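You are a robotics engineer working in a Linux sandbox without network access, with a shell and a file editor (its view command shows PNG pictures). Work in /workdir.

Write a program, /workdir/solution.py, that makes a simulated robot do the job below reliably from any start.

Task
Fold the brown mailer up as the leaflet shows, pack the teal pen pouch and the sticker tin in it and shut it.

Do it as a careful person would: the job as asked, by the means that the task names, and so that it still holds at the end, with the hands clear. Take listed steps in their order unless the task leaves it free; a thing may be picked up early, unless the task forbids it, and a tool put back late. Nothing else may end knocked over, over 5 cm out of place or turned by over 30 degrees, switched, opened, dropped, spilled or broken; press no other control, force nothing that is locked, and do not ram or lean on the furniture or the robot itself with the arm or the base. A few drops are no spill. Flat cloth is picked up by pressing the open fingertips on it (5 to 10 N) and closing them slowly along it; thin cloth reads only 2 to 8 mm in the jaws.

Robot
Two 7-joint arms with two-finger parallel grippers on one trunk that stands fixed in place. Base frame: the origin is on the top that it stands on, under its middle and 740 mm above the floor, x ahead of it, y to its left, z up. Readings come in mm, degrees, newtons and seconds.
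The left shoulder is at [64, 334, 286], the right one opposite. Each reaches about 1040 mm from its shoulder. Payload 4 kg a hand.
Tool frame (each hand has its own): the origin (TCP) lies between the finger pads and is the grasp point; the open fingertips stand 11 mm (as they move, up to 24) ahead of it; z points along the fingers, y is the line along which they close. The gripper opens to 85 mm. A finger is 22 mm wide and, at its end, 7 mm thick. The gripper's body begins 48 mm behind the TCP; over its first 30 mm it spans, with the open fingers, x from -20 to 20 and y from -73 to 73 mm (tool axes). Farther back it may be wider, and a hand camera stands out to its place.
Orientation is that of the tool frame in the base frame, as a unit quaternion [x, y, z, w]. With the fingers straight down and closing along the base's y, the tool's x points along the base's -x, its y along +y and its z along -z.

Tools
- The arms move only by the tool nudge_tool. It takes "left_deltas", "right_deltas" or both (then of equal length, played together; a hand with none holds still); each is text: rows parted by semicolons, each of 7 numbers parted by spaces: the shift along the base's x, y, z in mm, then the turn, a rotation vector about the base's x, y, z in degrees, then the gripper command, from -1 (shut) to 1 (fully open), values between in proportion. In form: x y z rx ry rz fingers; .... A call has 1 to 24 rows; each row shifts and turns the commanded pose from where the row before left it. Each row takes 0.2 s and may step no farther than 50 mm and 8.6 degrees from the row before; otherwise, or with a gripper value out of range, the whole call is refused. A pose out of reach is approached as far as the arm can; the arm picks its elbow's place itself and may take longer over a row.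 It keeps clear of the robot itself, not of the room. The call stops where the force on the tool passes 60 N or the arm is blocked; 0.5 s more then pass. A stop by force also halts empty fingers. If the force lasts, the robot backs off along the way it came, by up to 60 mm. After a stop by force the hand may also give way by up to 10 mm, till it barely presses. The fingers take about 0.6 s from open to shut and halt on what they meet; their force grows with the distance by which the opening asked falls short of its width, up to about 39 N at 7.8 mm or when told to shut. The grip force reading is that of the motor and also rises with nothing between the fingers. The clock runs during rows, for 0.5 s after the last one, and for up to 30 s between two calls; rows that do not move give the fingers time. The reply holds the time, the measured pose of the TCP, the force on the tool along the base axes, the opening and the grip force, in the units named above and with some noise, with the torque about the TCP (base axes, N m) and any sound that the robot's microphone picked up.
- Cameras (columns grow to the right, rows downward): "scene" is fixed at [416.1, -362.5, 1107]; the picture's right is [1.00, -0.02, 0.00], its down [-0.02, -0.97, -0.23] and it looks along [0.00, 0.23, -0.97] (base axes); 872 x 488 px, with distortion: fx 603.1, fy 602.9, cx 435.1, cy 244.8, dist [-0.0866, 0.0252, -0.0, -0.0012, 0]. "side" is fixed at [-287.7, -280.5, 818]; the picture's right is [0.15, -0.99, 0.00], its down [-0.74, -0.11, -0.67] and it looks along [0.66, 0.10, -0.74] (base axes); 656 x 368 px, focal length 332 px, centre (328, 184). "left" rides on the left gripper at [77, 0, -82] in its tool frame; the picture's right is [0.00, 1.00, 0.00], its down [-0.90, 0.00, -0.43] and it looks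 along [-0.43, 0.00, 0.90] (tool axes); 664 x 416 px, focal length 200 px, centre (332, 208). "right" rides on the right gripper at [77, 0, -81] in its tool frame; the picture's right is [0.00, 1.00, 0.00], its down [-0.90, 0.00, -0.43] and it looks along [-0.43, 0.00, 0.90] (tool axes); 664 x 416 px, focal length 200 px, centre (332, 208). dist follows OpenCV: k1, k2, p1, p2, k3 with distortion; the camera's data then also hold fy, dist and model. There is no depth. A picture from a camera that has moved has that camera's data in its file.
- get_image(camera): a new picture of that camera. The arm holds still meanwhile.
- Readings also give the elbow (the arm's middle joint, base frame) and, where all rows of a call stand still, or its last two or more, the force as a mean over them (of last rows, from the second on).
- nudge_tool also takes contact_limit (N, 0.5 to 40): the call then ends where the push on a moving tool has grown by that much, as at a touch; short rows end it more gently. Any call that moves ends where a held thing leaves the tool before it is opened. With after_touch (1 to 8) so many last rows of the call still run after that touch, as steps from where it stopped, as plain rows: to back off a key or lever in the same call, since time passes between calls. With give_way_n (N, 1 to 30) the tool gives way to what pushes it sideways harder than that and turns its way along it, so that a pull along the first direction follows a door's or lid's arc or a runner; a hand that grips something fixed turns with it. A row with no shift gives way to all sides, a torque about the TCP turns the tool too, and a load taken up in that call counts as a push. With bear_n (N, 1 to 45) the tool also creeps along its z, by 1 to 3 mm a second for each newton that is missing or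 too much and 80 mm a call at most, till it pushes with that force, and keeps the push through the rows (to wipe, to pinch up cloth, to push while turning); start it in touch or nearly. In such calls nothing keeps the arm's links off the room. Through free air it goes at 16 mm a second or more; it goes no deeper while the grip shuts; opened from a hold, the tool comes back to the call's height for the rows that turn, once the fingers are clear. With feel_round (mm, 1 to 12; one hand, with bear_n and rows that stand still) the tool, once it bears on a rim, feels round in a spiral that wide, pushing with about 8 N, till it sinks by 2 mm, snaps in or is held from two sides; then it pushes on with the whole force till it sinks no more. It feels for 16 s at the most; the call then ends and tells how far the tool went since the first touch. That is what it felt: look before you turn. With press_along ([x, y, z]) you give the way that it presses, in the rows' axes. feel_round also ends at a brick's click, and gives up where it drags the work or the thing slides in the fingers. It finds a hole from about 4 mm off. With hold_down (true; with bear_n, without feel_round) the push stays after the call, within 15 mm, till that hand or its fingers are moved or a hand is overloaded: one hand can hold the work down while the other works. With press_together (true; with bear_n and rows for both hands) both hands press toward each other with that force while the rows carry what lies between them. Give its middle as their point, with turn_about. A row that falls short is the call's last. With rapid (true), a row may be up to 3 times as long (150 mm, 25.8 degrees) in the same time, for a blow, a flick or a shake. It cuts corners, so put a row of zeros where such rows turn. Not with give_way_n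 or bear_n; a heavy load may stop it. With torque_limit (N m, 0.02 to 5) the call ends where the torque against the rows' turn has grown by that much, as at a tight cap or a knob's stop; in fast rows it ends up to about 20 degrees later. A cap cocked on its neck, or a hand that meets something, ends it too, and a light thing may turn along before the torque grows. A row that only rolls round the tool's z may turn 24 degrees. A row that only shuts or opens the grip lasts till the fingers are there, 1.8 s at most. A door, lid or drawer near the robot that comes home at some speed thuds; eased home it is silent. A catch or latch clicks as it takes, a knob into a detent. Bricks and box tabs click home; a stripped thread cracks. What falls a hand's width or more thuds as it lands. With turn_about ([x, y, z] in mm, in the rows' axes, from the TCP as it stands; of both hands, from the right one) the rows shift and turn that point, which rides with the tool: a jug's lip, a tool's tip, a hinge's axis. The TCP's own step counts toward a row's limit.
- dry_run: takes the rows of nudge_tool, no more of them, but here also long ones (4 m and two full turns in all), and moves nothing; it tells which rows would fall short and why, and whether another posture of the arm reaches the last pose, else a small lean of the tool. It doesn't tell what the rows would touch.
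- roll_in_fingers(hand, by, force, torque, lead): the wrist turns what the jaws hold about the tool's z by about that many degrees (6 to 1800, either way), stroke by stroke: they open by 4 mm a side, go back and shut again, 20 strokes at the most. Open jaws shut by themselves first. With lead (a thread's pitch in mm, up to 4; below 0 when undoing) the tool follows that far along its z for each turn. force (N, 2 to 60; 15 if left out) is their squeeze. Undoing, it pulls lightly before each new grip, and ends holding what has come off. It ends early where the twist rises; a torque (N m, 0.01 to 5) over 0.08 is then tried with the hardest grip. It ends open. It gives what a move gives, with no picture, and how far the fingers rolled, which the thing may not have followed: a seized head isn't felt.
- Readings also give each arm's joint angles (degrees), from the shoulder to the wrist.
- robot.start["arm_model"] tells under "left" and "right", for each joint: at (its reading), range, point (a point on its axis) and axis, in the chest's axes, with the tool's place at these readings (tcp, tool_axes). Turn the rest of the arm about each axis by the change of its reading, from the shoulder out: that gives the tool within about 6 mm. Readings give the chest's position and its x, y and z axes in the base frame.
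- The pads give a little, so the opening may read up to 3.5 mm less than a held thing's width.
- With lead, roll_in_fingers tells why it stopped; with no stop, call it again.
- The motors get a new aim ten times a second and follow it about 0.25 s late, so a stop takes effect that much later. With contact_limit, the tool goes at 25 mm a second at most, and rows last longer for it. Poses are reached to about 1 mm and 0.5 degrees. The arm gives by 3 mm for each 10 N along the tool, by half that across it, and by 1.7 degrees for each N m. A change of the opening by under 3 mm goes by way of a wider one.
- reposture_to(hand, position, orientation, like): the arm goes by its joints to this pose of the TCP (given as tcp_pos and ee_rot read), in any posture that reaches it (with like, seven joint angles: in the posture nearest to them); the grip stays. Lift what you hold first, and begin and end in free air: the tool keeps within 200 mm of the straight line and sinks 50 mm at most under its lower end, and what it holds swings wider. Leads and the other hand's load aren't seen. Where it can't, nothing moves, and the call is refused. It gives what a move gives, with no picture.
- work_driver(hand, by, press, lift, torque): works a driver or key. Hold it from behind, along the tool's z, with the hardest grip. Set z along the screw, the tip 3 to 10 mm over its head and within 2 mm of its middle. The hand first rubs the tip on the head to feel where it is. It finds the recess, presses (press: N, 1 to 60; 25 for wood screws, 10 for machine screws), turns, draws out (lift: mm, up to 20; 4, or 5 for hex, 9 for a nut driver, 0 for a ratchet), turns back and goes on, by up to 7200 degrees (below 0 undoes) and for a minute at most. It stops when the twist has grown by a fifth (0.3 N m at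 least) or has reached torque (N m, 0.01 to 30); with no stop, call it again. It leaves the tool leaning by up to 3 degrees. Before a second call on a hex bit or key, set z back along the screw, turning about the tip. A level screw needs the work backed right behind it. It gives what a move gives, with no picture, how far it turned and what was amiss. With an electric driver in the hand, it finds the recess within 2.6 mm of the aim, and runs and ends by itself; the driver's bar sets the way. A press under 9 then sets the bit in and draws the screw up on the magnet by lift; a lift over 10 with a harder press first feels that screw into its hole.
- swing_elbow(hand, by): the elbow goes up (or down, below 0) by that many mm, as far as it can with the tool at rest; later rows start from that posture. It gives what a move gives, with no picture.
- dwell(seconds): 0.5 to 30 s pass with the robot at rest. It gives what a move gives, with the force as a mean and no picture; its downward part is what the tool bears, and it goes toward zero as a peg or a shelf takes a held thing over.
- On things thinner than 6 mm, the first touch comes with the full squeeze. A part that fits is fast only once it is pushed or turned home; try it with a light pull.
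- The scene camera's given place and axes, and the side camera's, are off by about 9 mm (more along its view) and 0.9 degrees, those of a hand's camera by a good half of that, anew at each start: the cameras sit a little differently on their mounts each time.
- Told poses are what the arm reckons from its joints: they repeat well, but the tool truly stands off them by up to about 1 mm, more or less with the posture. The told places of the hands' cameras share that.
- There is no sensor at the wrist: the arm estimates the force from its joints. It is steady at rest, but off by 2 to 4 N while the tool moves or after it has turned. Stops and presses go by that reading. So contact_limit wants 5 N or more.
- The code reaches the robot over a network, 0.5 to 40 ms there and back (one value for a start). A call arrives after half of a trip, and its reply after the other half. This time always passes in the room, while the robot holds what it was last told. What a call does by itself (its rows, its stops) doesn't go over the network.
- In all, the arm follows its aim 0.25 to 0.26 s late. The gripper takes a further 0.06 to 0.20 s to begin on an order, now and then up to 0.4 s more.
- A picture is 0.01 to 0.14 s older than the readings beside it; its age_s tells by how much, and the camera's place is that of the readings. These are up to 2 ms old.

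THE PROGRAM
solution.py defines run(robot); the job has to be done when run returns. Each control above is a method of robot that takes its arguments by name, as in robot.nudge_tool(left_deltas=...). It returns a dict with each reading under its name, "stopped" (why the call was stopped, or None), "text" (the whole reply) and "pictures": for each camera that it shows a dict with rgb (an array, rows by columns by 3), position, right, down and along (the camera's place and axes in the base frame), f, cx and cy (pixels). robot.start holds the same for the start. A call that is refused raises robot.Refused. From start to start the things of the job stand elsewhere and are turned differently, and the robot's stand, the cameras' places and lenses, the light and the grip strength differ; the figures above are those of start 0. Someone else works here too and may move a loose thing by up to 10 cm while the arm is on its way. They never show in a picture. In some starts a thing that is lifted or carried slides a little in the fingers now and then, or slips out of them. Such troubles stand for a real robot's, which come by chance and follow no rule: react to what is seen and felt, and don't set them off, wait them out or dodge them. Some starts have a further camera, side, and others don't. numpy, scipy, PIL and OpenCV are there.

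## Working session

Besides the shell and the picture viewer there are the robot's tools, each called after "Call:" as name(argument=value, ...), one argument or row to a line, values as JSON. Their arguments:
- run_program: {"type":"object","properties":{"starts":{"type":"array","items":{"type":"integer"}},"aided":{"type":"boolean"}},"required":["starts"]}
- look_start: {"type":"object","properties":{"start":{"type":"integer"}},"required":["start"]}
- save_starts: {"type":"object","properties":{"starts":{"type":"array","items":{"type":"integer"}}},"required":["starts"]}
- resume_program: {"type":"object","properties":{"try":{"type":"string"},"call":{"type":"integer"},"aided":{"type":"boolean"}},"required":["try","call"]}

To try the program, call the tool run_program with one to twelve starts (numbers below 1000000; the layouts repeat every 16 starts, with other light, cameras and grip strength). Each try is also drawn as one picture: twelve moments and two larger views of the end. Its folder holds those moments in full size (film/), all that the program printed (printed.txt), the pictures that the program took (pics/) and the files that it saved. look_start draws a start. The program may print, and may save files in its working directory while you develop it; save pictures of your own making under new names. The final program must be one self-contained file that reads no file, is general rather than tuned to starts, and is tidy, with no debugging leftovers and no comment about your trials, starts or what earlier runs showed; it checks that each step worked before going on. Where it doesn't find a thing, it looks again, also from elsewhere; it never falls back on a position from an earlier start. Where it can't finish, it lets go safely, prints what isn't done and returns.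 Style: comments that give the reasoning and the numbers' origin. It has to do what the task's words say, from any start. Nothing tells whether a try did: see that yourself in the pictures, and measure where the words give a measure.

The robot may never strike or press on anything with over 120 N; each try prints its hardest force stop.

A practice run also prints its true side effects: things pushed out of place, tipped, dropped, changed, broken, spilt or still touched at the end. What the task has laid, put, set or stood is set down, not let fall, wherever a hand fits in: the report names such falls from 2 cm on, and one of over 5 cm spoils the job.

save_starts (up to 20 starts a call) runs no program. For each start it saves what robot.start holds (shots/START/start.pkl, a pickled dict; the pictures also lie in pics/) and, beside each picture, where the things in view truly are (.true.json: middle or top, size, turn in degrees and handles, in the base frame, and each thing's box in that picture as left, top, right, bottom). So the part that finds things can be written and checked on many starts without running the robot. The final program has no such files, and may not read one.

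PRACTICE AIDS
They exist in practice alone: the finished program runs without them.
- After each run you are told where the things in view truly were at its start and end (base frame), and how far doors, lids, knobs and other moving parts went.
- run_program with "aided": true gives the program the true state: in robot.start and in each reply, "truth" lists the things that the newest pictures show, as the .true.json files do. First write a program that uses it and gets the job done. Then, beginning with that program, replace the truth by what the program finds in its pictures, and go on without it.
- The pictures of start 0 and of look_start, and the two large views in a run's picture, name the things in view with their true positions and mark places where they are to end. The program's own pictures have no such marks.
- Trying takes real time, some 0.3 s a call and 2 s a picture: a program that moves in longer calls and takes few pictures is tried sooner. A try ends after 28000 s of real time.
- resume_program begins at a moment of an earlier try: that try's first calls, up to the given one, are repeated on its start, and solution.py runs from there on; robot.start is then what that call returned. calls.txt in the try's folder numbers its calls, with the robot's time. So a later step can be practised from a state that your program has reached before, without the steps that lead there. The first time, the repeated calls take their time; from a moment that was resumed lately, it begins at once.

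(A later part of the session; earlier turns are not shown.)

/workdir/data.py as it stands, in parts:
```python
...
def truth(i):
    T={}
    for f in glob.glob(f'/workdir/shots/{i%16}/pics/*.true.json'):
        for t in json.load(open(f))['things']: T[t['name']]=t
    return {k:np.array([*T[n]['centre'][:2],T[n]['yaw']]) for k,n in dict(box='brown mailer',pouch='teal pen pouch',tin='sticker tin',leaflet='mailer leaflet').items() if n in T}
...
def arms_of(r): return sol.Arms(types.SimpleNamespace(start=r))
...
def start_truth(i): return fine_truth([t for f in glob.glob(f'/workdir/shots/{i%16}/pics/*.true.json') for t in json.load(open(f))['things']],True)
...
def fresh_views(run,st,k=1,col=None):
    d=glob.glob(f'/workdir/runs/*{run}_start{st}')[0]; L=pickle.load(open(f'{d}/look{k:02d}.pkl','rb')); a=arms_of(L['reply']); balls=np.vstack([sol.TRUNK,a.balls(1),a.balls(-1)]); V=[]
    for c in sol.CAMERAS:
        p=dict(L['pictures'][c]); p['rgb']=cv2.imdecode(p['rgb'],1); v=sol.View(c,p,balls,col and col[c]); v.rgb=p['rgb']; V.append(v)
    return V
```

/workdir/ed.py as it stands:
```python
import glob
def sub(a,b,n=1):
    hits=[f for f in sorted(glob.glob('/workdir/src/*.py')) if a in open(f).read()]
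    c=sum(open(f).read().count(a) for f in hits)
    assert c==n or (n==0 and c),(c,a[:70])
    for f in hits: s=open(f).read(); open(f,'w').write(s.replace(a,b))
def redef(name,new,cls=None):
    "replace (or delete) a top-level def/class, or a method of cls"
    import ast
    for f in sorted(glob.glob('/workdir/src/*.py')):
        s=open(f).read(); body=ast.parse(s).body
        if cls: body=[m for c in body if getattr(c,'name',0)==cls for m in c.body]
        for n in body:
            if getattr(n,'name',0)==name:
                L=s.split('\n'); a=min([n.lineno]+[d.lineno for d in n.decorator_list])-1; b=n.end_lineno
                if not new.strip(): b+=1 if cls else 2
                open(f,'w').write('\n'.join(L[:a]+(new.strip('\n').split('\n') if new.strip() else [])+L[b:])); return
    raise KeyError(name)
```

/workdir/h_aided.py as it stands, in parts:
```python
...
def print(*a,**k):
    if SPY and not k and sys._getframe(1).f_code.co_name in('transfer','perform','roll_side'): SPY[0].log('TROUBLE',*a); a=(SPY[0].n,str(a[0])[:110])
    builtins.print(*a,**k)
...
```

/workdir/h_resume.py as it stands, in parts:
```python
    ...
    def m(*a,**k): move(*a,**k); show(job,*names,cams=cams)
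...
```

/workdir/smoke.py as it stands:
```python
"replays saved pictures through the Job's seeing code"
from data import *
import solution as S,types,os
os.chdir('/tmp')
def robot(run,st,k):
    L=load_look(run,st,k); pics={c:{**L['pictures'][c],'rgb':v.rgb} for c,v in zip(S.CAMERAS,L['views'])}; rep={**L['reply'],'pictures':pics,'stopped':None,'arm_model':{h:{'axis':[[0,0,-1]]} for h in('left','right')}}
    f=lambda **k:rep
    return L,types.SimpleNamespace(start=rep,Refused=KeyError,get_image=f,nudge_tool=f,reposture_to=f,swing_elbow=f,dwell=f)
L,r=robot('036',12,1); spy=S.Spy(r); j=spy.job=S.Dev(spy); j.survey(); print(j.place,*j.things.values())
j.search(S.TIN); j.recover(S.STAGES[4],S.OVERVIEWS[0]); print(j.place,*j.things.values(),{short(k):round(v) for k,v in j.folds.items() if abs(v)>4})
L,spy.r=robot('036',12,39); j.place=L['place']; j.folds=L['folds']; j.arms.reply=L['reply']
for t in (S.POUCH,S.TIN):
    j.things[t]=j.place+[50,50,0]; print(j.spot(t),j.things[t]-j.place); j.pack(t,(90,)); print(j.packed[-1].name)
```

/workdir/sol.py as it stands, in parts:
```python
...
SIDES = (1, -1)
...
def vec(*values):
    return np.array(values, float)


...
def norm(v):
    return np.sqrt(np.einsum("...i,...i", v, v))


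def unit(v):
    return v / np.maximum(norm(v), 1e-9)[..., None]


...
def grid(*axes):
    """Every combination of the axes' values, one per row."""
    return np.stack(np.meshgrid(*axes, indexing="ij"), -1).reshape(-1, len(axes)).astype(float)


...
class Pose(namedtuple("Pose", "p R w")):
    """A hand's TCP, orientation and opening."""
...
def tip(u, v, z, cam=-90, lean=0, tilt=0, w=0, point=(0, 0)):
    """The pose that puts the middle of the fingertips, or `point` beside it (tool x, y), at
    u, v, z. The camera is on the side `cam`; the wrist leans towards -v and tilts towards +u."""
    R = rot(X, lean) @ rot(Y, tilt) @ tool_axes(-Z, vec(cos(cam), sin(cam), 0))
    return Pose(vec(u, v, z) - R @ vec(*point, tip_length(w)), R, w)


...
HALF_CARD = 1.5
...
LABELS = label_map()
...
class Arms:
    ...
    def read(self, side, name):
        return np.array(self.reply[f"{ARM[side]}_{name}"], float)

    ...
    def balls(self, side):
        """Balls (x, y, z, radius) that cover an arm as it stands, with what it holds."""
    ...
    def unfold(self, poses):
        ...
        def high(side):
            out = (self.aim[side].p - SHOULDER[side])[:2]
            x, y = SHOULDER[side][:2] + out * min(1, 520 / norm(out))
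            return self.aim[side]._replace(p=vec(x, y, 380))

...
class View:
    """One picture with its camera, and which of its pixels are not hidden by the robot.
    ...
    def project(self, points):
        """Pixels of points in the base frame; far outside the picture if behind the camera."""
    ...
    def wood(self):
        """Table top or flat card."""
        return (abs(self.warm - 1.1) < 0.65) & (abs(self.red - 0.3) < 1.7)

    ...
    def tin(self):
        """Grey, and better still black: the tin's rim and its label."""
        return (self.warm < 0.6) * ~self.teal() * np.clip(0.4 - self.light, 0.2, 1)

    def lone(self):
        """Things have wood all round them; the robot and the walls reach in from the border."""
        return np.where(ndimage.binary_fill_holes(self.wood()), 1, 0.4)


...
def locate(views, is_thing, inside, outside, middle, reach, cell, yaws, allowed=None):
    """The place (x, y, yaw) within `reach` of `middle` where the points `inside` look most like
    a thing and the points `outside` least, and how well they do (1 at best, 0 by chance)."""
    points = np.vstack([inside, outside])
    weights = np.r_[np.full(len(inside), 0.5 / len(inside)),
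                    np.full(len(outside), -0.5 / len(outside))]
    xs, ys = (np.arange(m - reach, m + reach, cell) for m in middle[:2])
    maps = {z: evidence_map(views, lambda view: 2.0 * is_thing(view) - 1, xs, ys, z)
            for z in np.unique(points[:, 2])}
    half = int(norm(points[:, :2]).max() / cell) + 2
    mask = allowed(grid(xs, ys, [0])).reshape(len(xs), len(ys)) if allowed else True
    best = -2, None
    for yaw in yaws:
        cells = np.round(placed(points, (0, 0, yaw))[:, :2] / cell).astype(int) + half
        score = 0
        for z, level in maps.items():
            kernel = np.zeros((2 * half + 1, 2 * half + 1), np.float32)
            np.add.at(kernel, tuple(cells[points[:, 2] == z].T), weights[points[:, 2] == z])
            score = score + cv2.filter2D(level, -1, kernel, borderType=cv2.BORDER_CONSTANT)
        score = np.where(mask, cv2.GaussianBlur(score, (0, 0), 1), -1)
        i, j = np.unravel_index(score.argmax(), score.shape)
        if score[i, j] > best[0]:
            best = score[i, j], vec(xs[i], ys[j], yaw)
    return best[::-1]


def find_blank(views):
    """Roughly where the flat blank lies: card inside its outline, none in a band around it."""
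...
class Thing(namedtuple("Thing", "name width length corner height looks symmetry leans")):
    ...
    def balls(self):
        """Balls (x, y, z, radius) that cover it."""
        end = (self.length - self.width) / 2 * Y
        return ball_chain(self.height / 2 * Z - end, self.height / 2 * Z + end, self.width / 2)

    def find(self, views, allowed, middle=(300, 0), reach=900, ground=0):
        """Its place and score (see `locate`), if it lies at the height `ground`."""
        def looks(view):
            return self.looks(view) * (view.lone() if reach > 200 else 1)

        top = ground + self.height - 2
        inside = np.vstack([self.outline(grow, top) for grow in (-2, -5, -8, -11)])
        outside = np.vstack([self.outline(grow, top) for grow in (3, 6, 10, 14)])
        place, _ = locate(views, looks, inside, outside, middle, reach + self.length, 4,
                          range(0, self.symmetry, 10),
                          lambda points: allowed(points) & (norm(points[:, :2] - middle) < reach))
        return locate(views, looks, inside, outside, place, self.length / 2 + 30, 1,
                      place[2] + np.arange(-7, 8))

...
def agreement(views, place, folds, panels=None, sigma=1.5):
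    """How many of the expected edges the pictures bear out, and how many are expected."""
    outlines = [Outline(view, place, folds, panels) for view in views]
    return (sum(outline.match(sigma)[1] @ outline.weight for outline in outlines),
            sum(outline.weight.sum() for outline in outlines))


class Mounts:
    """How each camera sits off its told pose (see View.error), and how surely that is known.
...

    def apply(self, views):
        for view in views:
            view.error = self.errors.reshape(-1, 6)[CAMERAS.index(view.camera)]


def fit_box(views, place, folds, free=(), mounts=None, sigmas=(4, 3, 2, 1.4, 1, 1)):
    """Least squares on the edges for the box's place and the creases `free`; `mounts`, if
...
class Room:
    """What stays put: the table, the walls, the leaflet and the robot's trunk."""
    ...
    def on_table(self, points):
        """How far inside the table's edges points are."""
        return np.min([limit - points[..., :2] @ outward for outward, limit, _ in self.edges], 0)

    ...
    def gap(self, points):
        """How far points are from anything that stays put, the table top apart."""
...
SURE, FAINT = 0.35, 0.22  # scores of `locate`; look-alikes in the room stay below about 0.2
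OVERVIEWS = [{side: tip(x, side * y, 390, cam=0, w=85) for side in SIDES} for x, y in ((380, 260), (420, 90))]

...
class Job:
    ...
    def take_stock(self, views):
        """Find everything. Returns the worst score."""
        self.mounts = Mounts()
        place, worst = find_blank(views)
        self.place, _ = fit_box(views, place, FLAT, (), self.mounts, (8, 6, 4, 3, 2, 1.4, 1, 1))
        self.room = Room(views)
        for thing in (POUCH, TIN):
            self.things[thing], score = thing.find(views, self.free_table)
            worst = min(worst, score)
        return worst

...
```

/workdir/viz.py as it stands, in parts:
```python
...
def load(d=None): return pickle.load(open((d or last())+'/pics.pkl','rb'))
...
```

Call:
resume_program(
  try="052_start218",
  call=108,
  aided=true,
)

```text
start 218: the program ran to its end; ended at 667 s after 299 calls; force stops 0; side effects: none; picture: runs/053_start218/film.png
truly, at the start (base frame, mm): brown mailer middle [220.0, -52.0, 2.0], turned 100.0 degrees; teal pen pouch middle [231.0, -424.0, 11.0], turned -42.0 degrees; brown mailer inside top [216.0, -53.0, 3.0], turned 100.0 degrees; sticker tin middle [217.0, 341.0, 9.0], turned -146.0 degrees; brown mailer right front ear middle [285.0, 81.0, 2.0], turned to -0.0 degrees (shut 90.0, open 0.0); brown mailer left inner wall middle [255.0, -248.0, 2.0], turned to 0.0 degrees (shut 90.0, open 0.0); brown mailer left front ear middle [327.0, -155.0, 2.0], turned to -0.0 degrees (shut 90.0, open 0.0); brown mailer left wall top middle [249.0, -214.0, 2.0], turned to 0.0 degrees (shut 90.0, open 0.0); brown mailer front wall middle [307.0, -36.0, 2.0], turned to 0.0 degrees (shut 90.0, open 0.0); brown mailer left outer wall middle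 [243.0, -180.0, 2.0], turned to -0.0 degrees (shut 90.0, open 0.0); brown mailer right outer wall middle [197.0, 76.0, 2.0], turned to -0.0 degrees (shut 90.0, open 0.0); brown mailer right wall top middle [191.0, 111.0, 2.0], turned to 0.0 degrees (shut 90.0, open 0.0); brown mailer right inner wall middle [185.0, 144.0, 2.0], turned to 0.0 degrees (shut 90.0, open 0.0); brown mailer left back ear middle [156.0, -185.0, 2.0], turned to 0.0 degrees (shut 90.0, open 0.0); brown mailer right back ear middle [114.0, 51.0, 2.0], turned to 0.0 degrees (shut 90.0, open 0.0)
truly, at the end (base frame, mm): brown mailer middle [314.0, -144.0, 2.0], turned 102.0 degrees; teal pen pouch middle [320.0, -145.0, 14.0], turned -167.0 degrees; brown mailer inside top [310.0, -145.0, 3.0], turned 102.0 degrees; sticker tin middle [320.0, -144.0, 34.0], turned -134.0 degrees; brown mailer left wall top middle [334.0, -237.0, 64.0], turned to 92.2 degrees (shut 90.0, open 0.0); brown mailer right wall top middle [294.0, -51.0, 65.0], turned to 90.7 degrees (shut 90.0, open 0.0); brown mailer left lid wing middle [330.0, -230.0, 42.0], turned to 88.9 degrees (shut 90.0, open 0.0); brown mailer right lid wing middle [294.0, -59.0, 42.0], turned to 88.9 degrees (shut 90.0, open 0.0); brown mailer left outer wall middle [334.0, -241.0, 33.0], turned to 89.5 degrees (shut 90.0, open 0.0); brown mailer right outer wall middle [294.0, -48.0, 33.0], turned to 89.5 degrees (shut 90.0, open 0.0); brown mailer left inner wall middle [333.0, -234.0, 33.0], turned to 87.1 degrees (shut 90.0, open 0.0); brown mailer right inner wall middle [295.0, -55.0, 33.0], turned to 88.6 degrees (shut 90.0, open 0.0); brown mailer left front ear middle [367.0, -230.0, 34.0], turned to 89.5 degrees (shut 90.0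, open 0.0); brown mailer right front ear middle [328.0, -44.0, 34.0], turned to 89.5 degrees (shut 90.0, open 0.0); brown mailer left back ear middle [303.0, -244.0, 32.0], turned to 89.5 degrees (shut 90.0, open 0.0); brown mailer right back ear middle [263.0, -58.0, 32.0], turned to 89.5 degrees (shut 90.0, open 0.0)
truly, parts that move: brown mailer right front ear turns from 90 (shut) to 0 (open) degrees: -0 at the start, -40.2 to 150.2 on the way, 89.5 at the end; brown mailer left inner wall turns from 90 (shut) to 0 (open) degrees: 0 at the start, -0.6 to 109.7 on the way, 87.1 at the end; brown mailer left front ear turns from 90 (shut) to 0 (open) degrees: -0 at the start, -40.2 to 150.6 on the way, 89.5 at the end; brown mailer left wall top turns from 90 (shut) to 0 (open) degrees: 0 at the start, -0.7 to 94.1 on the way, 92.2 at the end; brown mailer front wall turns from 90 (shut) to 0 (open) degrees: 0 at the start, 0 to 149.8 on the way, 84.6 at the end; brown mailer left outer wall turns from 90 (shut) to 0 (open) degrees: -0 at the start, -0 to 90.1 on the way, 89.5 at the end; brown mailer right outer wall turns from 90 (shut) to 0 (open) degrees: -0 at the start, -0 to 90.4 on the way, 89.5 at the end; brown mailer right wall top turns from 90 (shut) to 0 (open) degrees: 0 at the start, -1.6 to 98.1 on the way, 90.7 at the end
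132  back=30 lid=? l*[95 60 29] F[-0 1 7] w3 r*[-95 61 30] F[-4 2 9] w3
146  back=58 lid=? l*[95 45 26] F[4 3 10] w3 r*[-95 45 26] F[-5 3 11] w3
160  back=88 lid=? l*[95 29 23] F[1 1 10] w3 r*[-95 31 22] F[-5 1 8] w3
381  back=89 lid=57 l[129 -139 131] F[0 -2 -0] w0 r*[-31 10 174] F[-3 -0 -3] w0
DONE
```

```bash
cd /workdir && ./lo 053 218 | cut -c1-600; ./lo 052 219 215 216 | grep -E "SIGHT|TROUBLE|TRANSFER|####" | cut -c1-230
```

```text
#### 218
0 raise the back wall: L1 front=90(90) fe+=90(88) be+=85(85) fe-=90(90) be-=86(86); L4 ERR[-1.3, -2.6, 0.2] back=91(92) be-=91(89); L5 mv11 ERR[-0.4, -2.4, 0.1] i+=11(9) be-=94(91); L6 ERR[-1.0, -2.2, -0.1] t+=35(47) i+=28(16) fe-=90(99); {188 row 1 (left hand): the held thing left the tool; the command} {200 click, click} L7 o+=90(90) t+=93(90) i+=86(90) be-=87(94);
203 right side:
    TRANSFER pouch 0.4 -1 y-10 lean30 [ 232 -420 138] [ 290 -540 300] L10 back=85(84); L12 be+=90(90); L14 o-=4(0) i-=-0(10); L15 t-=48(47) i-=18(20); {277 click, click} L16 o-=90(90) t-=92(90) i-=87(90);
280 pack the pen pouch: L17 be-=90(90);
    TRANSFER pouch 0 -1 y0 lean0 [ 289 -538 121] [ 311 -142 190] L21 mv5 ;
303 pack the sticker tin:
    TRANSFER r tin 0.1 1 y-9 lean25 [215 342 90] [ 307 -143 100]
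331 crease the tuck flap: L30 lid=1(0) tuck=38(36);
356 wings in: L32 mv6 back=89(88) lid=57(58) tuck=29(25) w+=88(89) w-=88(88);
378 shut the lid:
#### 219
    TRANSFER pouch 0.5 -1 y-4 lean12 [ 226 -510 132] [ 322 -161 189] {252 row 16 (right hand): the held thing left the tool; the comma}
    TROUBLE pen pouch: it slipped out of the fingers
    SIGHT 29 pen pouch False expected [ 322.5 -161.6 189.5] seen [ 322.5 -161.6 189.5] true ([331, -378, 11], -15, 0)
    SIGHT 31 pen pouch None expected [ 322.5 -161.6 189.5] seen [ 330.5 -373.5 165 ] true ([331, -378, 11], -15, 0)
    TRANSFER pouch 0.1 -1 y-4 lean12 [ 330 -373 165] [ 322 -159 189] {279 row 8 (right hand): the held thing left the tool; the comman}
    TROUBLE pen pouch: it slipped out of the fingers
    SIGHT 34 pen pouch False expected [ 322.6 -159.3 189.8] seen [ 322.6 -159.3 189.8] true ([334, -364, 11], -9, 0)
    SIGHT 36 pen pouch None expected [ 322.6 -159.3 189.8] seen [ 333.5 -360.5 170 ] true ([334, -364, 11], -9, 0)
    TRANSFER pouch 0.1 -1 y-4 lean12 [ 333 -360 350] [ 322 -159 189] L41 front=87(87);
    TRANSFER r tin 0.1 1 y-9 lean25 [146 175 0] [ 318 -161 100]
    SIGHT 46 sticker tin True expected [ 319 -161.2 100.2] seen [ 317 -162.2 -7 ] true ([323, -161, 34], -127, 0)
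#### 215
    TRANSFER r tin 0.4 1 y-10 lean30 [227 372 60] [290 545 30]
    TROUBLE sticker tin: it does not sit well in the fingers
    SIGHT 18 sticker tin True expected [226 372 0.] seen [249 434 0.] true ([250, 434, 9], -143, 0) L22 back=89(89) be-=89(86); L23 mv5 ERR[2.2, 2.3, 0.3] t+=4(0) i+=0(13); L24 mv11 t+=50(51) i+=20(19); {201 row 1 (left hand): the
    TRANSFER pouch 0.5 -1 y-45 lean30 [ 11 -205 254] [ 150 -120 90] {292 row 11 (right hand): the held thing left the tool; the comma}
    TROUBLE pen pouch: it slipped out of the fingers
    SIGHT 35 pen pouch True expected [ 150 -120 90.] seen [ 105 -147 125.] true ([101, -148, 11], -55, 0)
    TRANSFER pouch 0.1 1 y-4 lean12 [ 105 -147 125] [289 138 0]
    TRANSFER r tin 0.1 1 y-4 lean12 [249 434 120] [288 137 89]
#### 216
    TRANSFER pouch 1.6 1 y40 lean-15 [ 156 -308 9] [ 255 -330 300]
    TROUBLE pen pouch: it does not sit well in the fingers
    SIGHT 3 pen pouch True expected [ 153.5 -311.5 9 ] seen [ 175.5 -359.5 9 ] true ([177, -359, 11], 9, 0) L6 front=88(86) fe+=-14(-15) fe-=-14(-13);
    TRANSFER r tin 0.4 1 y-10 lean30 [214 343 60] [255 580 60] L12 be+=13(13); L13 be+=86(86);
    TRANSFER pouch 0.7 -1 y-45 lean30 [ 175 -359 9] [ 290 -295 180]
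    TRANSFER pouch 0.2 1 y0 lean0 [ 289 -292 -1] [287 138 180]
    TRANSFER r tin 0 1 y0 lean0 [255 580 10] [286 139 90]
```

```bash
cd /workdir && cat > stock.py <<'E'
"offline survey check: python3 stock.py run start..."
from data import *
import sys,solution as S
from PIL import Image
def start_views(d,col):
    V=[]
    lay=int(d.split('start')[1])%16
    st=pickle.load(open(f'/workdir/shots/{lay}/start.pkl','rb')); a=arms_of(st); balls=np.vstack([sol.TRUNK,a.balls(1),a.balls(-1)])
    for c in sol.CAMERAS:
        p=json.load(open(f'{d}/pics/000_{c}.json')); p['rgb']=np.array(Image.open(f'{d}/pics/000_{c}.png').convert('RGB')); V.append(sol.View(c,p,balls,col[c]))
    return V
run=sys.argv[1]
for st in sys.argv[2:] or [d.split('start')[1] for d in sorted(glob.glob(f'runs/{run}_*'))]:
    d=glob.glob(f'/workdir/runs/*{run}_start{st}')[0]
    V=fresh_views(run,st); V+=start_views(d,{v.camera:v.table_colour for v in V}); T=truth(int(st))
    place,s0=sol.find_blank(V); m=sol.Mounts(); place,_=sol.fit_box(V,place,sol.FLAT,(),m,(8,6,4,3,2,1.4,1,1)); room=sol.Room(V)
    ft=lambda p:(room.on_table(p)>0)&(room.gap(p+10*sol.Z)>35)
    o=[st,'blank %.2f'%s0,place-start_truth(int(st))]
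    for n,t in (('pouch',sol.POUCH),('tin',sol.TIN)):
        p,s=t.find(V,ft); _,s2=t.find(V,lambda q:ft(q)&(sol.norm(q[:,:2]-p[:2])>110)); o+=[n,'%.2f/%.2f'%(s,s2),(p-T[n])[:2] if n in T else '?']
    print(*o,'leaf',room.leaflet-T['leaflet'] if 'leaflet' in T else room.leaflet,[(int(l),int(w)) for _,l,w in room.edges],flush=True)
E
./mk h_aided.py; (python3 stock.py 052 > /tmp/a.txt 2>&1 &  python3 stock.py 040 > /tmp/b.txt 2>&1; wait); cat /tmp/a.txt /tmp/b.txt
```

```text
208 blank 0.60 [ 0.4 -0.3 -0.1] pouch 0.47/0.20 [ 4.5 -0.5] tin 0.51/0.17 [1. 0.] leaf [ 4. -5.  0.] [(1048, 1), (448, 1), (232, 0), (392, 0)]
211 blank 0.64 [-0.  -0.9  0.3] pouch 0.65/0.19 [ 1.5 -0.5] tin 0.56/0.20 [-3.  1.] leaf [-324. -156.   64.] [(392, 0), (552, 1), (440, 1), (736, 1)]
212 blank 0.55 [-1.6 -0.4  0.3] pouch 0.57/0.19 [2.5 2.5] tin 0.54/0.21 [-4.  0.] leaf [-156. -212.   92.] [(392, 0), (552, 1), (456, 1), (728, 0)]
215 blank 0.69 [1.4 0.2 0. ] pouch 0.72/0.21 [3.5 2.5] tin 0.57/0.21 [1. 1.] leaf [-236.  156.   96.] [(344, 0), (696, 1), (455, 1), (584, 0)]
216 blank 0.49 [-2.3 -0.5  0.1] pouch 0.69/0.21 [-0.5 -0.5] tin 0.52/0.25 [-3.  0.] leaf [-228.  -60.  108.] [(344, 0), (696, 1), (504, 1), (592, 0)]
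217 blank 0.54 [-0.4  2.1 -0.2] pouch 0.48/0.15 [0.5 3.5] tin 0.23/0.18 [1. 6.] leaf [-172. -132.   84.] [(392, 0), (456, 1), (448, 1), (831, 0)]
218 blank 0.52 [-0.4 -0.2  0.1] pouch 0.75/0.19 [1.5 3.5] tin 0.53/0.23 [-2.  1.] leaf [-212.  -68.   96.] [(392, 0), (648, 1), (448, 1), (632, 0)]
219 blank 0.62 [-0.5  0.7 -0.2] pouch 0.67/0.18 [-1.5  6.5] tin 0.48/0.21 [0. 4.] leaf [-188. -292.  104.] [(392, 0), (456, 1), (448, 1), (832, 0)]
220 blank 0.54 [ 1.4 -0.4  0.3] pouch 0.68/0.26 [6.5 2.5] tin 0.54/0.17 [-1.  1.] leaf [-172.  100.   92.] [(400, 0), (744, 1), (448, 1), (536, 0)]
222 blank 0.48 [ 1.5 -0.5 -0.2] pouch 0.63/0.18 [-0.5 -0.5] tin 0.31/0.18 [ 0. -1.] leaf [-2.  1.  1.] [(752, 1), (832, 0), (96, 0), (448, 1)]
1 blank 0.59 [-0.2  0.5  0.2] pouch 0.65/0.19 [0.5 1.5] tin 0.48/0.16 [0. 2.] leaf [-188. -308.  100.] [(392, 0), (448, 1), (448, 1), (832, 0)]
109 blank 0.41 [-0.6 -0.3  0.2] pouch 0.35/0.22 [ 0.5 -0.5] tin 0.28/0.17 [-9. 36.] leaf [-196. -188.  100.] [(392, 0), (488, 1), (456, 1), (800, 0)]
11 blank 0.56 [ 0.5 -0.2  0. ] pouch 0.71/0.19 [1.5 2.5] tin 0.62/0.19 [1. 0.] leaf [-180. -300.  104.] [(392, 0), (448, 1), (448, 1), (832, 1)]
111 blank 0.64 [ 0.1  2.9 -0.2] pouch 0.67/0.19 [3.5 4.5] tin 0.53/0.21 [1. 4.] leaf [-188.   76.   92.] [(392, 0), (648, 1), (447, 1), (632, 1)]
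14 blank 0.45 [ 0.   0.7 -0.2] pouch 0.65/0.14 [-1.5  0.5] tin 0.52/0.39 [0. 0.] leaf [-2.  1. -3.] [(752, 1), (840, 0), (96, 0), (448, 1)]
2 blank 0.53 [-0.4 -0.2 -0.2] pouch 0.55/0.19 [-4.5  1.5] tin 0.57/0.24 [-2.  1.] leaf [-4. -2.  0.] [(832, 0), (392, 0), (448, 1), (448, 1)]
5 blank 0.66 [ 1.5  1.  -0. ] pouch 0.67/0.18 [4.5 4.5] tin 0.57/0.23 [1. 1.] leaf [-196.   68.  100.] [(392, 0), (648, 1), (448, 1), (624, 0)]
6 blank 0.63 [0.  0.3 0. ] pouch 0.63/0.25 [1.5 2.5] tin 0.56/0.19 [0. 1.] leaf [-220.  -28.   76.] [(344, 0), (600, 1), (503, 1), (680, 0)]
8 blank 0.52 [-0.3  1.2 -0. ] pouch 0.61/0.20 [3.5 4.5] tin 0.52/0.20 [0. 2.] leaf [-220.  -68.  104.] [(344, 0), (704, 1), (504, 1), (576, 0)]
9 blank 0.51 [-1.7  0.2  0.1] pouch 0.37/0.19 [-0.5  0.5] tin 0.34/0.25 [-13. -52.] leaf [-180. -180.   84.] [(384, 0), (448, 1), (463, 1), (832, 0)]
```

```bash
cd /workdir && grep -hE "STOCK|tin" runs/040_start9/log.txt runs/040_start109/log.txt | cut -c1-150; cat > q.py <<'E'
from data import *
src=open('stock.py').read().split('run=sys.argv')[0]; exec(src)
rows=[]
for run,st in (('040',9),('040',109),('052',217),('052',222),('040',14)):
    d=glob.glob(f'/workdir/runs/*{run}_start{st}')[0]
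    V=fresh_views(run,st); V+=start_views(d,{v.camera:v.table_colour for v in V}); T=truth(int(st)); r=[]
    for v in V:
        c=v.project(np.r_[T['tin'][:2],15][None])[0]
        if not(0<c[0]<v.light.shape[1] and 0<c[1]<v.light.shape[0]): r.append(np.zeros((130,260,3),np.uint8)); continue
        rgb=v.rgb if hasattr(v,'rgb') else np.array(Image.open(f'{d}/pics/000_{v.camera}.png').convert('RGB'))
        e=np.uint8(np.dstack([v.tin()*255,v.tin()*v.lone()*255,(1-v.free)*255]))
        r.append(np.hstack([cv2.resize(cv2.getRectSubPix(im,(65,65),tuple(map(float,c))),(130,130),interpolation=0) for im in (rgb,e)]))
    rows.append(np.hstack(r))
cv2.imwrite('v/a.png',np.vstack(rows)[...,::-1])
E
python3 q.py
```

```text
STOCK 0.34 [ 215.1 -244.2   80. ] [ 205.5 -593.5   32. ] [96. -6.  0.]
STOCK 0.39 [ 215.3 -244.1   80. ] [ 207.5 -589.5   34. ] [104.  46.   0.]
TRANSFER r tin 0.7 -1 y-5 lean15 [104  46  70] [ 325 -505  330]
===== pack the sticker tin
TRANSFER r tin 0.0 -1 y0 lean0 [ 323 -507    0] [ 318 -165   99]
STOCK 0.34 [ 231.2 -146.6  102. ] [ 173.5 -587.5  148. ] [116. 118.   0.]
STOCK 0.54 [ 231.5 -146.7  102. ] [ 178.5 -604.5  148. ] [119. 110.   0.]
TRANSFER r tin 0.8 -1 y-0 lean0 [119 110  40] [ 325 -505  180]
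===== pack the sticker tin
TRANSFER r tin 0.0 -1 y0 lean0 [ 326 -507    0] [ 320 -161   99]
```

View /workdir/v/a.png

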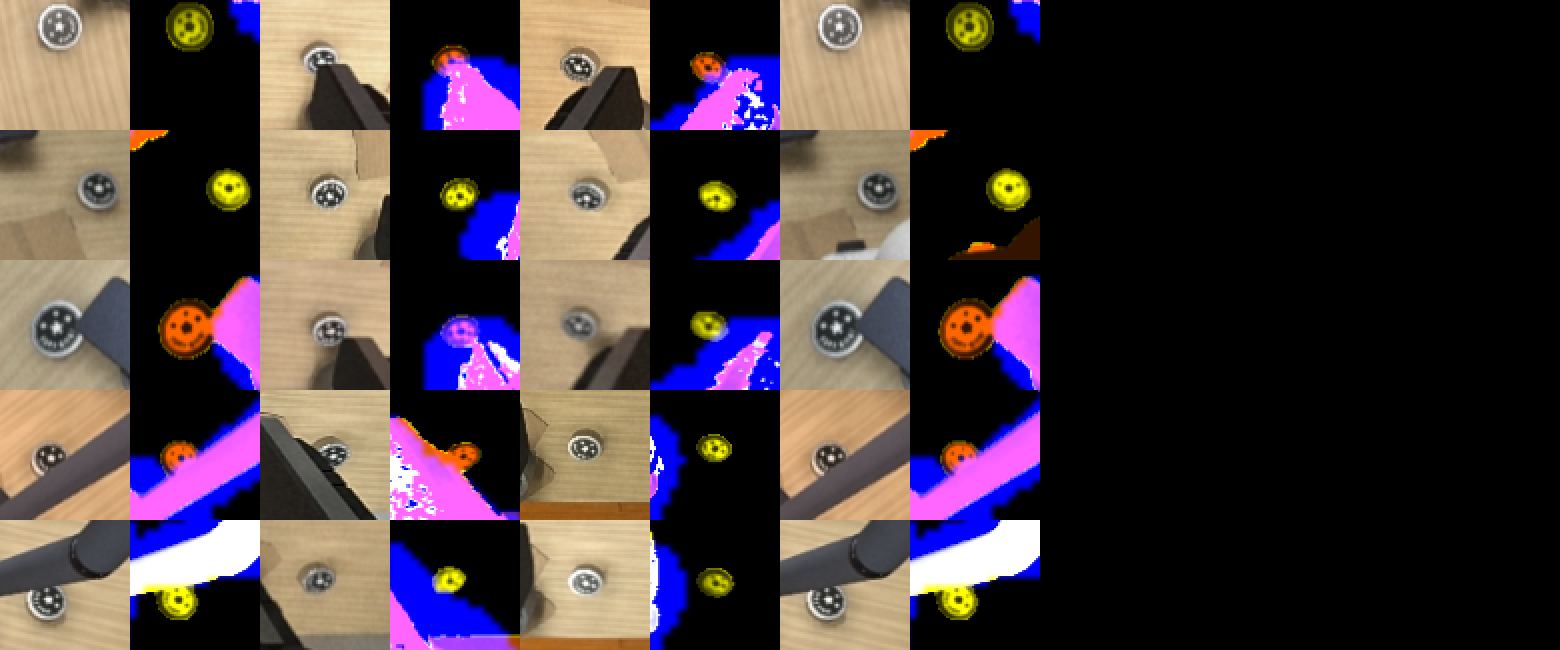

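```bash
cd /workdir && cat > q.py <<'E'
from data import *
src=open('stock.py').read().split('run=sys.argv')[0]; exec(src)
for run,st in (('040',9),('040',109),('052',217),('052',216),('040',14),('040',2)):
    d=glob.glob(f'/workdir/runs/*{run}_start{st}')[0]
    V=fresh_views(run,st); V+=start_views(d,{v.camera:v.table_colour for v in V}); T=start_truth(int(st))
    o=[sol.find_blank([v for v in V if v.camera==c]) for c in sol.CAMERAS]
    place,s0=sol.find_blank(V); m=sol.Mounts(); p2,_=sol.fit_box(V,place,sol.FLAT,(),m,(8,6,4,3,2,1.4,1,1))
    print(st,*['%s %.2f'%(p-T,s) for p,s in o],'all',place-T,m.errors[:6],['%.2f'%np.divide(*np.add(sol.agreement([v],p2,sol.FLAT),1e-9)) for v in V[:3]])
E
python3 q.py
```

```text
9 [ -1.6 -40.6   1.1] 0.55 [8.4 9.4 1.1] 0.51 [-1.6  4.4  1.1] 0.52 all [3.4 4.4 1.1] [ 1.1 -5.1  1.4  0.4  0.2  0.6] ['0.27', '0.79', '0.76']
109 [-1.8 36.3  0.2] 0.39 [ 3.2 -8.7  0.2] 0.43 [-1.8 -3.7  0.2] 0.45 all [-1.8 -3.7  0.2] [ 2.2 -2.9 22.6  0.2 -0.1 -0. ] ['0.29', '0.74', '0.73']
217 [3.4 9.4 1.1] 0.46 [ -6.6 -15.6   1.1] 0.46 [-1.6  4.4 -1.9] 0.46 all [-1.6 -0.6 -1.9] [ 4.7 -5.8  1.7 -0.1 -0.2 -0.5] ['0.71', '0.73', '0.69']
216 [-7.1  5.4  1. ] 0.68 [ -12.1   50.4 -278. ] 0.24 [ 7.9 -4.6  1. ] 0.20 all [-2.1  5.4  1. ] [ 2.8 -0.9  2.4 -0.   0.1  0. ] ['0.77', '0.55', '0.44']
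14 [-27.8  15.   -0.3] 0.50 [ 7.2 10.  -0.3] 0.40 [ 2.2 -5.  -0.3] 0.38 all [-12.8  10.   -0.3] [  1.7   0.2 -13.7   1.    0.6   0.9] ['0.68', '0.72', '0.68']
2 [ 7.  23.8  0.4] 0.44 [-3.   3.8  0.4] 0.51 [-3.   3.8  0.4] 0.48 all [-3.   3.8  0.4] [ 4.1 -3.4 -0.4  1.4  0.1  0.9] ['0.68', '0.74', '0.80']
```

```bash
cd /workdir && cat > e.py <<'E'
from ed import *
redef('find_blank','''
def find_blank(views, middle=(350, 0), reach=700, yaws=range(-180, 180, 3)):
    """Roughly where the flat blank lies: card inside its outline, none in a band around it."""
    points = grid(np.arange(-270, 271, 6), np.arange(-150, 296, 6), [HALF_CARD])
    column, row = (points[:, :2].astype(int) + 300).T
    gap = ndimage.distance_transform_edt(LABELS < 0)[row, column]
    return locate(views, View.card, points[gap == 0], points[(gap > 4) & (gap < 30)],
                  middle, reach, 5, yaws)
''')
sub('''    xs, ys = (np.arange(m - reach, m + reach, cell) for m in middle[:2])
''','''    half = int(norm(points[:, :2]).max() / cell) + 2
    xs, ys = (m + np.arange(-reach - half * cell, reach + half * cell, cell) for m in middle[:2])
''')
sub('''    half = int(norm(points[:, :2]).max() / cell) + 2
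    mask = allowed(grid(xs, ys, [0])).reshape(len(xs), len(ys)) if allowed else True
''','''    spots = grid(xs, ys, [0]).reshape(len(xs), len(ys), 3)
    mask = (norm(spots[..., :2] - middle[:2]) < reach) & (allowed(spots) if allowed else True)
''')
sub('''        place, _ = locate(views, looks, inside, outside, middle, reach + self.length, 4,
                          range(0, self.symmetry, 10),
                          lambda points: allowed(points) & (norm(points[:, :2] - middle) < reach))
        return locate(views, looks, inside, outside, place, self.length / 2 + 30, 1,
                      place[2] + np.arange(-7, 8))''','''        place, _ = locate(views, looks, inside, outside, middle, reach, 4,
                          range(0, self.symmetry, 10), allowed)
        return locate(views, looks, inside, outside, place, 15, 1, place[2] + np.arange(-7, 8))''')
sub('''    def apply(self, views):
        for view in views:''','''    def aim_scene(self, views, place):
        """From a metre away, the scene camera's error shifts the blank too far for `fit_box` to
        find its edges. So the camera is first turned until it shows the blank at `place`."""
        own = [view for view in views if view.camera == "scene"]
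        shown, score = find_blank(own, place, 80, place[2:])
        if score > 0.25:
            sights = [unit(vec(x, y, 0) - own[0].told) for x, y, _ in (shown, place)]
            self.errors[3:6] = np.degrees(own[0].axes @ np.cross(*sights))

    def apply(self, views):
        for view in views:''')
sub('''        self.mounts = Mounts()
        place, worst = find_blank(views)
''','''        self.mounts = Mounts()
        self.mounts.apply(views)
        place, worst = find_blank(views)
        self.mounts.aim_scene(views, place)
''')
sub('''OVERVIEWS = [{side: tip(x, side * y, 390, cam=0, w=85) for side in SIDES} for x, y in ((380, 260), (420, 90))]''',
'''OVERVIEWS = [{side: tip(x, side * y, 380, cam=0) for side in SIDES} for x, y in ((380, 260), (420, 90))]''')
sub('''            return self.aim[side]._replace(p=vec(x, y, 380))''','''            return Pose(vec(x, y, 380), self.aim[side].R, poses[side].w)''')
E
python3 e.py; sed -i 's/m=sol.Mounts(); place,_=/m=sol.Mounts(); m.aim_scene(V,place); place,_=/; s/o=\[st,/o=[st,*["%.2f"%np.divide(*np.add(sol.agreement([v],place,sol.FLAT),1e-9)) for v in V[:3]],/; s/,\[(int(l),int(w)) for _,l,w in room.edges\]//' stock.py;  ./mk h_aided.py; (python3 stock.py 052 > /tmp/a.txt 2>&1 &  python3 stock.py 040 > /tmp/b.txt 2>&1; wait); cat /tmp/a.txt /tmp/b.txt
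```

```text
Traceback (most recent call last):
  File "/workdir/stock.py", line 20, in <module>
    p,s=t.find(V,ft); _,s2=t.find(V,lambda q:ft(q)&(sol.norm(q[:,:2]-p[:2])>110)); o+=[n,'%.2f/%.2f'%(s,s2),(p-T[n])[:2] if n in T else '?']
                           ~~~~~~^^^^^^^^^^^^^^^^^^^^^^^^^^^^^^^^^^^^^^^^^^^^^^^^
  File "/workdir/sol.py", line 627, in find
    place, _ = locate(views, looks, inside, outside, middle, reach, 4,
               ~~~~~~^^^^^^^^^^^^^^^^^^^^^^^^^^^^^^^^^^^^^^^^^^^^^^^^^
  File "/workdir/sol.py", line 533, in locate
    mask = (norm(spots[..., :2] - middle[:2]) < reach) & (allowed(spots) if allowed else True)
                                                          ~~~~~~~^^^^^^^
  File "/workdir/stock.py", line 20, in <lambda>
    p,s=t.find(V,ft); _,s2=t.find(V,lambda q:ft(q)&(sol.norm(q[:,:2]-p[:2])>110)); o+=[n,'%.2f/%.2f'%(s,s2),(p-T[n])[:2] if n in T else '?']
                                                             ~~~~~~~^~~~~~
ValueError: operands could not be broadcast together with shapes (494,2,3) (2,) 
Traceback (most recent call last):
  File "/workdir/stock.py", line 20, in <module>
    p,s=t.find(V,ft); _,s2=t.find(V,lambda q:ft(q)&(sol.norm(q[:,:2]-p[:2])>110)); o+=[n,'%.2f/%.2f'%(s,s2),(p-T[n])[:2] if n in T else '?']
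                           ~~~~~~^^^^^^^^^^^^^^^^^^^^^^^^^^^^^^^^^^^^^^^^^^^^^^^^
  File "/workdir/sol.py", line 627, in find
    place, _ = locate(views, looks, inside, outside, middle, reach, 4,
               ~~~~~~^^^^^^^^^^^^^^^^^^^^^^^^^^^^^^^^^^^^^^^^^^^^^^^^^
  File "/workdir/sol.py", line 533, in locate
    mask = (norm(spots[..., :2] - middle[:2]) < reach) & (allowed(spots) if allowed else True)
                                                          ~~~~~~~^^^^^^^
  File "/workdir/stock.py", line 20, in <lambda>
    p,s=t.find(V,ft); _,s2=t.find(V,lambda q:ft(q)&(sol.norm(q[:,:2]-p[:2])>110)); o+=[n,'%.2f/%.2f'%(s,s2),(p-T[n])[:2] if n in T else '?']
                                                             ~~~~~~~^~~~~~
ValueError: operands could not be broadcast together with shapes (494,2,3) (2,) 
```

```bash
cd /workdir && sed -i 's/q\[:,:2\]/q[...,:2]/' stock.py; (python3 stock.py 052 > /tmp/a.txt 2>&1 &  python3 stock.py 040 > /tmp/b.txt 2>&1; wait); cat /tmp/a.txt /tmp/b.txt | sed 's/leaf.*//'
```

```text
208 0.73 0.68 0.73 blank 0.60 [ 0.4 -0.3 -0.1] pouch 0.47/0.20 [4. 0.] tin 0.51/0.17 [1. 0.] 
211 0.71 0.73 0.72 blank 0.64 [-0.  -0.9  0.3] pouch 0.65/0.19 [2. 0.] tin 0.56/0.20 [-3.  1.] 
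212 0.68 0.69 0.69 blank 0.55 [-1.6 -0.3  0.3] pouch 0.57/0.19 [2. 3.] tin 0.55/0.21 [-4.  0.] 
215 0.80 0.78 0.71 blank 0.69 [1.4 0.2 0. ] pouch 0.72/0.21 [3. 2.] tin 0.57/0.21 [1. 1.] 
216 0.77 0.55 0.44 blank 0.49 [-2.3 -0.6  0.1] pouch 0.69/0.21 [0. 0.] tin 0.52/0.25 [-3.  0.] 
217 0.71 0.73 0.69 blank 0.54 [-0.4  2.1 -0.2] pouch 0.48/0.15 [0. 3.] tin 0.23/0.18 [1. 6.] 
218 0.65 0.71 0.69 blank 0.52 [-0.4 -0.1  0.1] pouch 0.74/0.19 [1. 3.] tin 0.53/0.23 [-2.  1.] 
219 0.68 0.71 0.66 blank 0.62 [-0.5  0.7 -0.2] pouch 0.67/0.18 [-2.  6.] tin 0.48/0.21 [0. 4.] 
220 0.74 0.70 0.66 blank 0.54 [ 1.4 -0.3  0.3] pouch 0.67/0.25 [6. 3.] tin 0.54/0.17 [0. 1.] 
222 0.70 0.73 0.71 blank 0.48 [ 1.5 -0.5 -0.2] pouch 0.63/0.18 [-1. -1.] tin 0.31/0.18 [ 0. -1.] 
1 0.70 0.66 0.75 blank 0.59 [-0.2  0.5  0.2] pouch 0.65/0.19 [1. 2.] tin 0.48/0.16 [0. 2.] 
109 0.67 0.74 0.73 blank 0.41 [-0.6 -0.3  0.2] pouch 0.72/0.25 [1. 1.] tin 0.58/0.23 [-1.  1.] 
11 0.82 0.78 0.65 blank 0.56 [ 0.5 -0.2  0. ] pouch 0.71/0.19 [1. 2.] tin 0.62/0.19 [1. 0.] 
111 0.70 0.79 0.78 blank 0.64 [ 0.1  2.9 -0.2] pouch 0.67/0.19 [3. 5.] tin 0.53/0.21 [1. 4.] 
14 0.68 0.72 0.68 blank 0.45 [ 0.   0.7 -0.2] pouch 0.65/0.18 [-2.  0.] tin 0.52/0.39 [0. 0.] 
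2 0.67 0.74 0.80 blank 0.53 [-0.4 -0.3 -0.2] pouch 0.55/0.19 [-4.  1.] tin 0.57/0.24 [-2.  1.] 
5 0.82 0.75 0.76 blank 0.66 [ 1.5  1.  -0. ] pouch 0.67/0.18 [4. 4.] tin 0.57/0.23 [1. 1.] 
6 0.74 0.67 0.70 blank 0.63 [0.  0.3 0. ] pouch 0.62/0.25 [2. 2.] tin 0.56/0.19 [0. 1.] 
8 0.69 0.65 0.68 blank 0.52 [-0.3  1.2 -0. ] pouch 0.61/0.20 [4. 4.] tin 0.52/0.20 [0. 2.] 
9 0.78 0.79 0.76 blank 0.51 [-1.7  0.1  0.1] pouch 0.60/0.23 [1. 4.] tin 0.31/0.24 [-6.  0.] 
```

```bash
cd /workdir && cat > e.py <<'E'
from ed import *
redef('lone','''
    def lone(self):
        """Things are small patches in the wood; the robot, the leaflet and the walls are large."""
        patches, _ = ndimage.label(~self.wood())
        return np.where(np.bincount(patches.ravel())[patches] < 4000, 1, 0.4)
''',cls='View')
E
python3 e.py; ./mk h_aided.py; (python3 stock.py 052 208 216 217 218 222 > /tmp/a.txt 2>&1 &  python3 stock.py 040 14 9 2 109 5 > /tmp/b.txt 2>&1; wait); cat /tmp/a.txt /tmp/b.txt | sed 's/leaf.*//; s/ .*pouch/ pouch/'; python3 smoke.py | tail -3; ./fk "0 14" "8 9"
```

```text
208 pouch 0.47/0.20 [4. 0.] tin 0.52/0.17 [1. 0.] 
216 pouch 0.63/0.21 [-1.  0.] tin 0.52/0.26 [-3.  0.] 
217 pouch 0.53/0.15 [0. 4.] tin 0.23/0.17 [1. 5.] 
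218 pouch 0.75/0.19 [2. 4.] tin 0.55/0.23 [-1.  0.] 
222 pouch 0.63/0.18 [-1. -1.] tin 0.32/0.18 [-1. -1.] 
14 pouch 0.65/0.18 [-2.  0.] tin 0.35/0.16 [0. 0.] 
9 pouch 0.64/0.23 [1. 4.] tin 0.31/0.25 [-5. -1.] 
2 pouch 0.62/0.19 [-4.  1.] tin 0.57/0.24 [-2.  1.] 
109 pouch 0.75/0.25 [1. 2.] tin 0.58/0.23 [-1.  0.] 
5 pouch 0.72/0.18 [4. 4.] tin 0.62/0.19 [1. 1.] 
pen pouch
True [ -7.   -4.  -80.8]
sticker tin

 0 S 12 [432 -240 80] S 9 [420 -240 100] T0.4 T0.0 T0.1 S 3 [324 -160 100] 535s sim, 39s cpu {}
 14 T0.7 S 12 [180 -80 130] S 11 [336 -80 100] S 9 [336 -80 120] S 7 [300 -120 90] T0.1 T0.0 S 3 [372 -200 90] S 2 [288 -160 90] 585s sim, 39s cpu {'strain perform>fold_wings>pinch': (0.9, -1, [231, -286, 160], 'near3'), 'strain perform>fold_wings': (1.0, 1, [361, -48, 156], 'gap0')}
 8 T1.8 T1.0 T0.5 S 11 [264 -40 70] S 10 [288 80 90] S 8 [240 20 40] S 6 [288 140 90] T0.0 T0.0 S 2 [288 0 90] 616s sim, 43s cpu {'strain pick>travel>go_to': (0.9, 1, [148, -270, 101], 'other28 gap7'), 'strain transfer>transfer>pick': (0.9, 1, [148, -270, 101], 'other28 gap7')}
 9 T0.7 S 12 [312 -60 80] S 10 [324 60 90] S 8 [300 40 70] S 6 [312 -140 100] T0.0 T0.0 548s sim, 30s cpu {}
```

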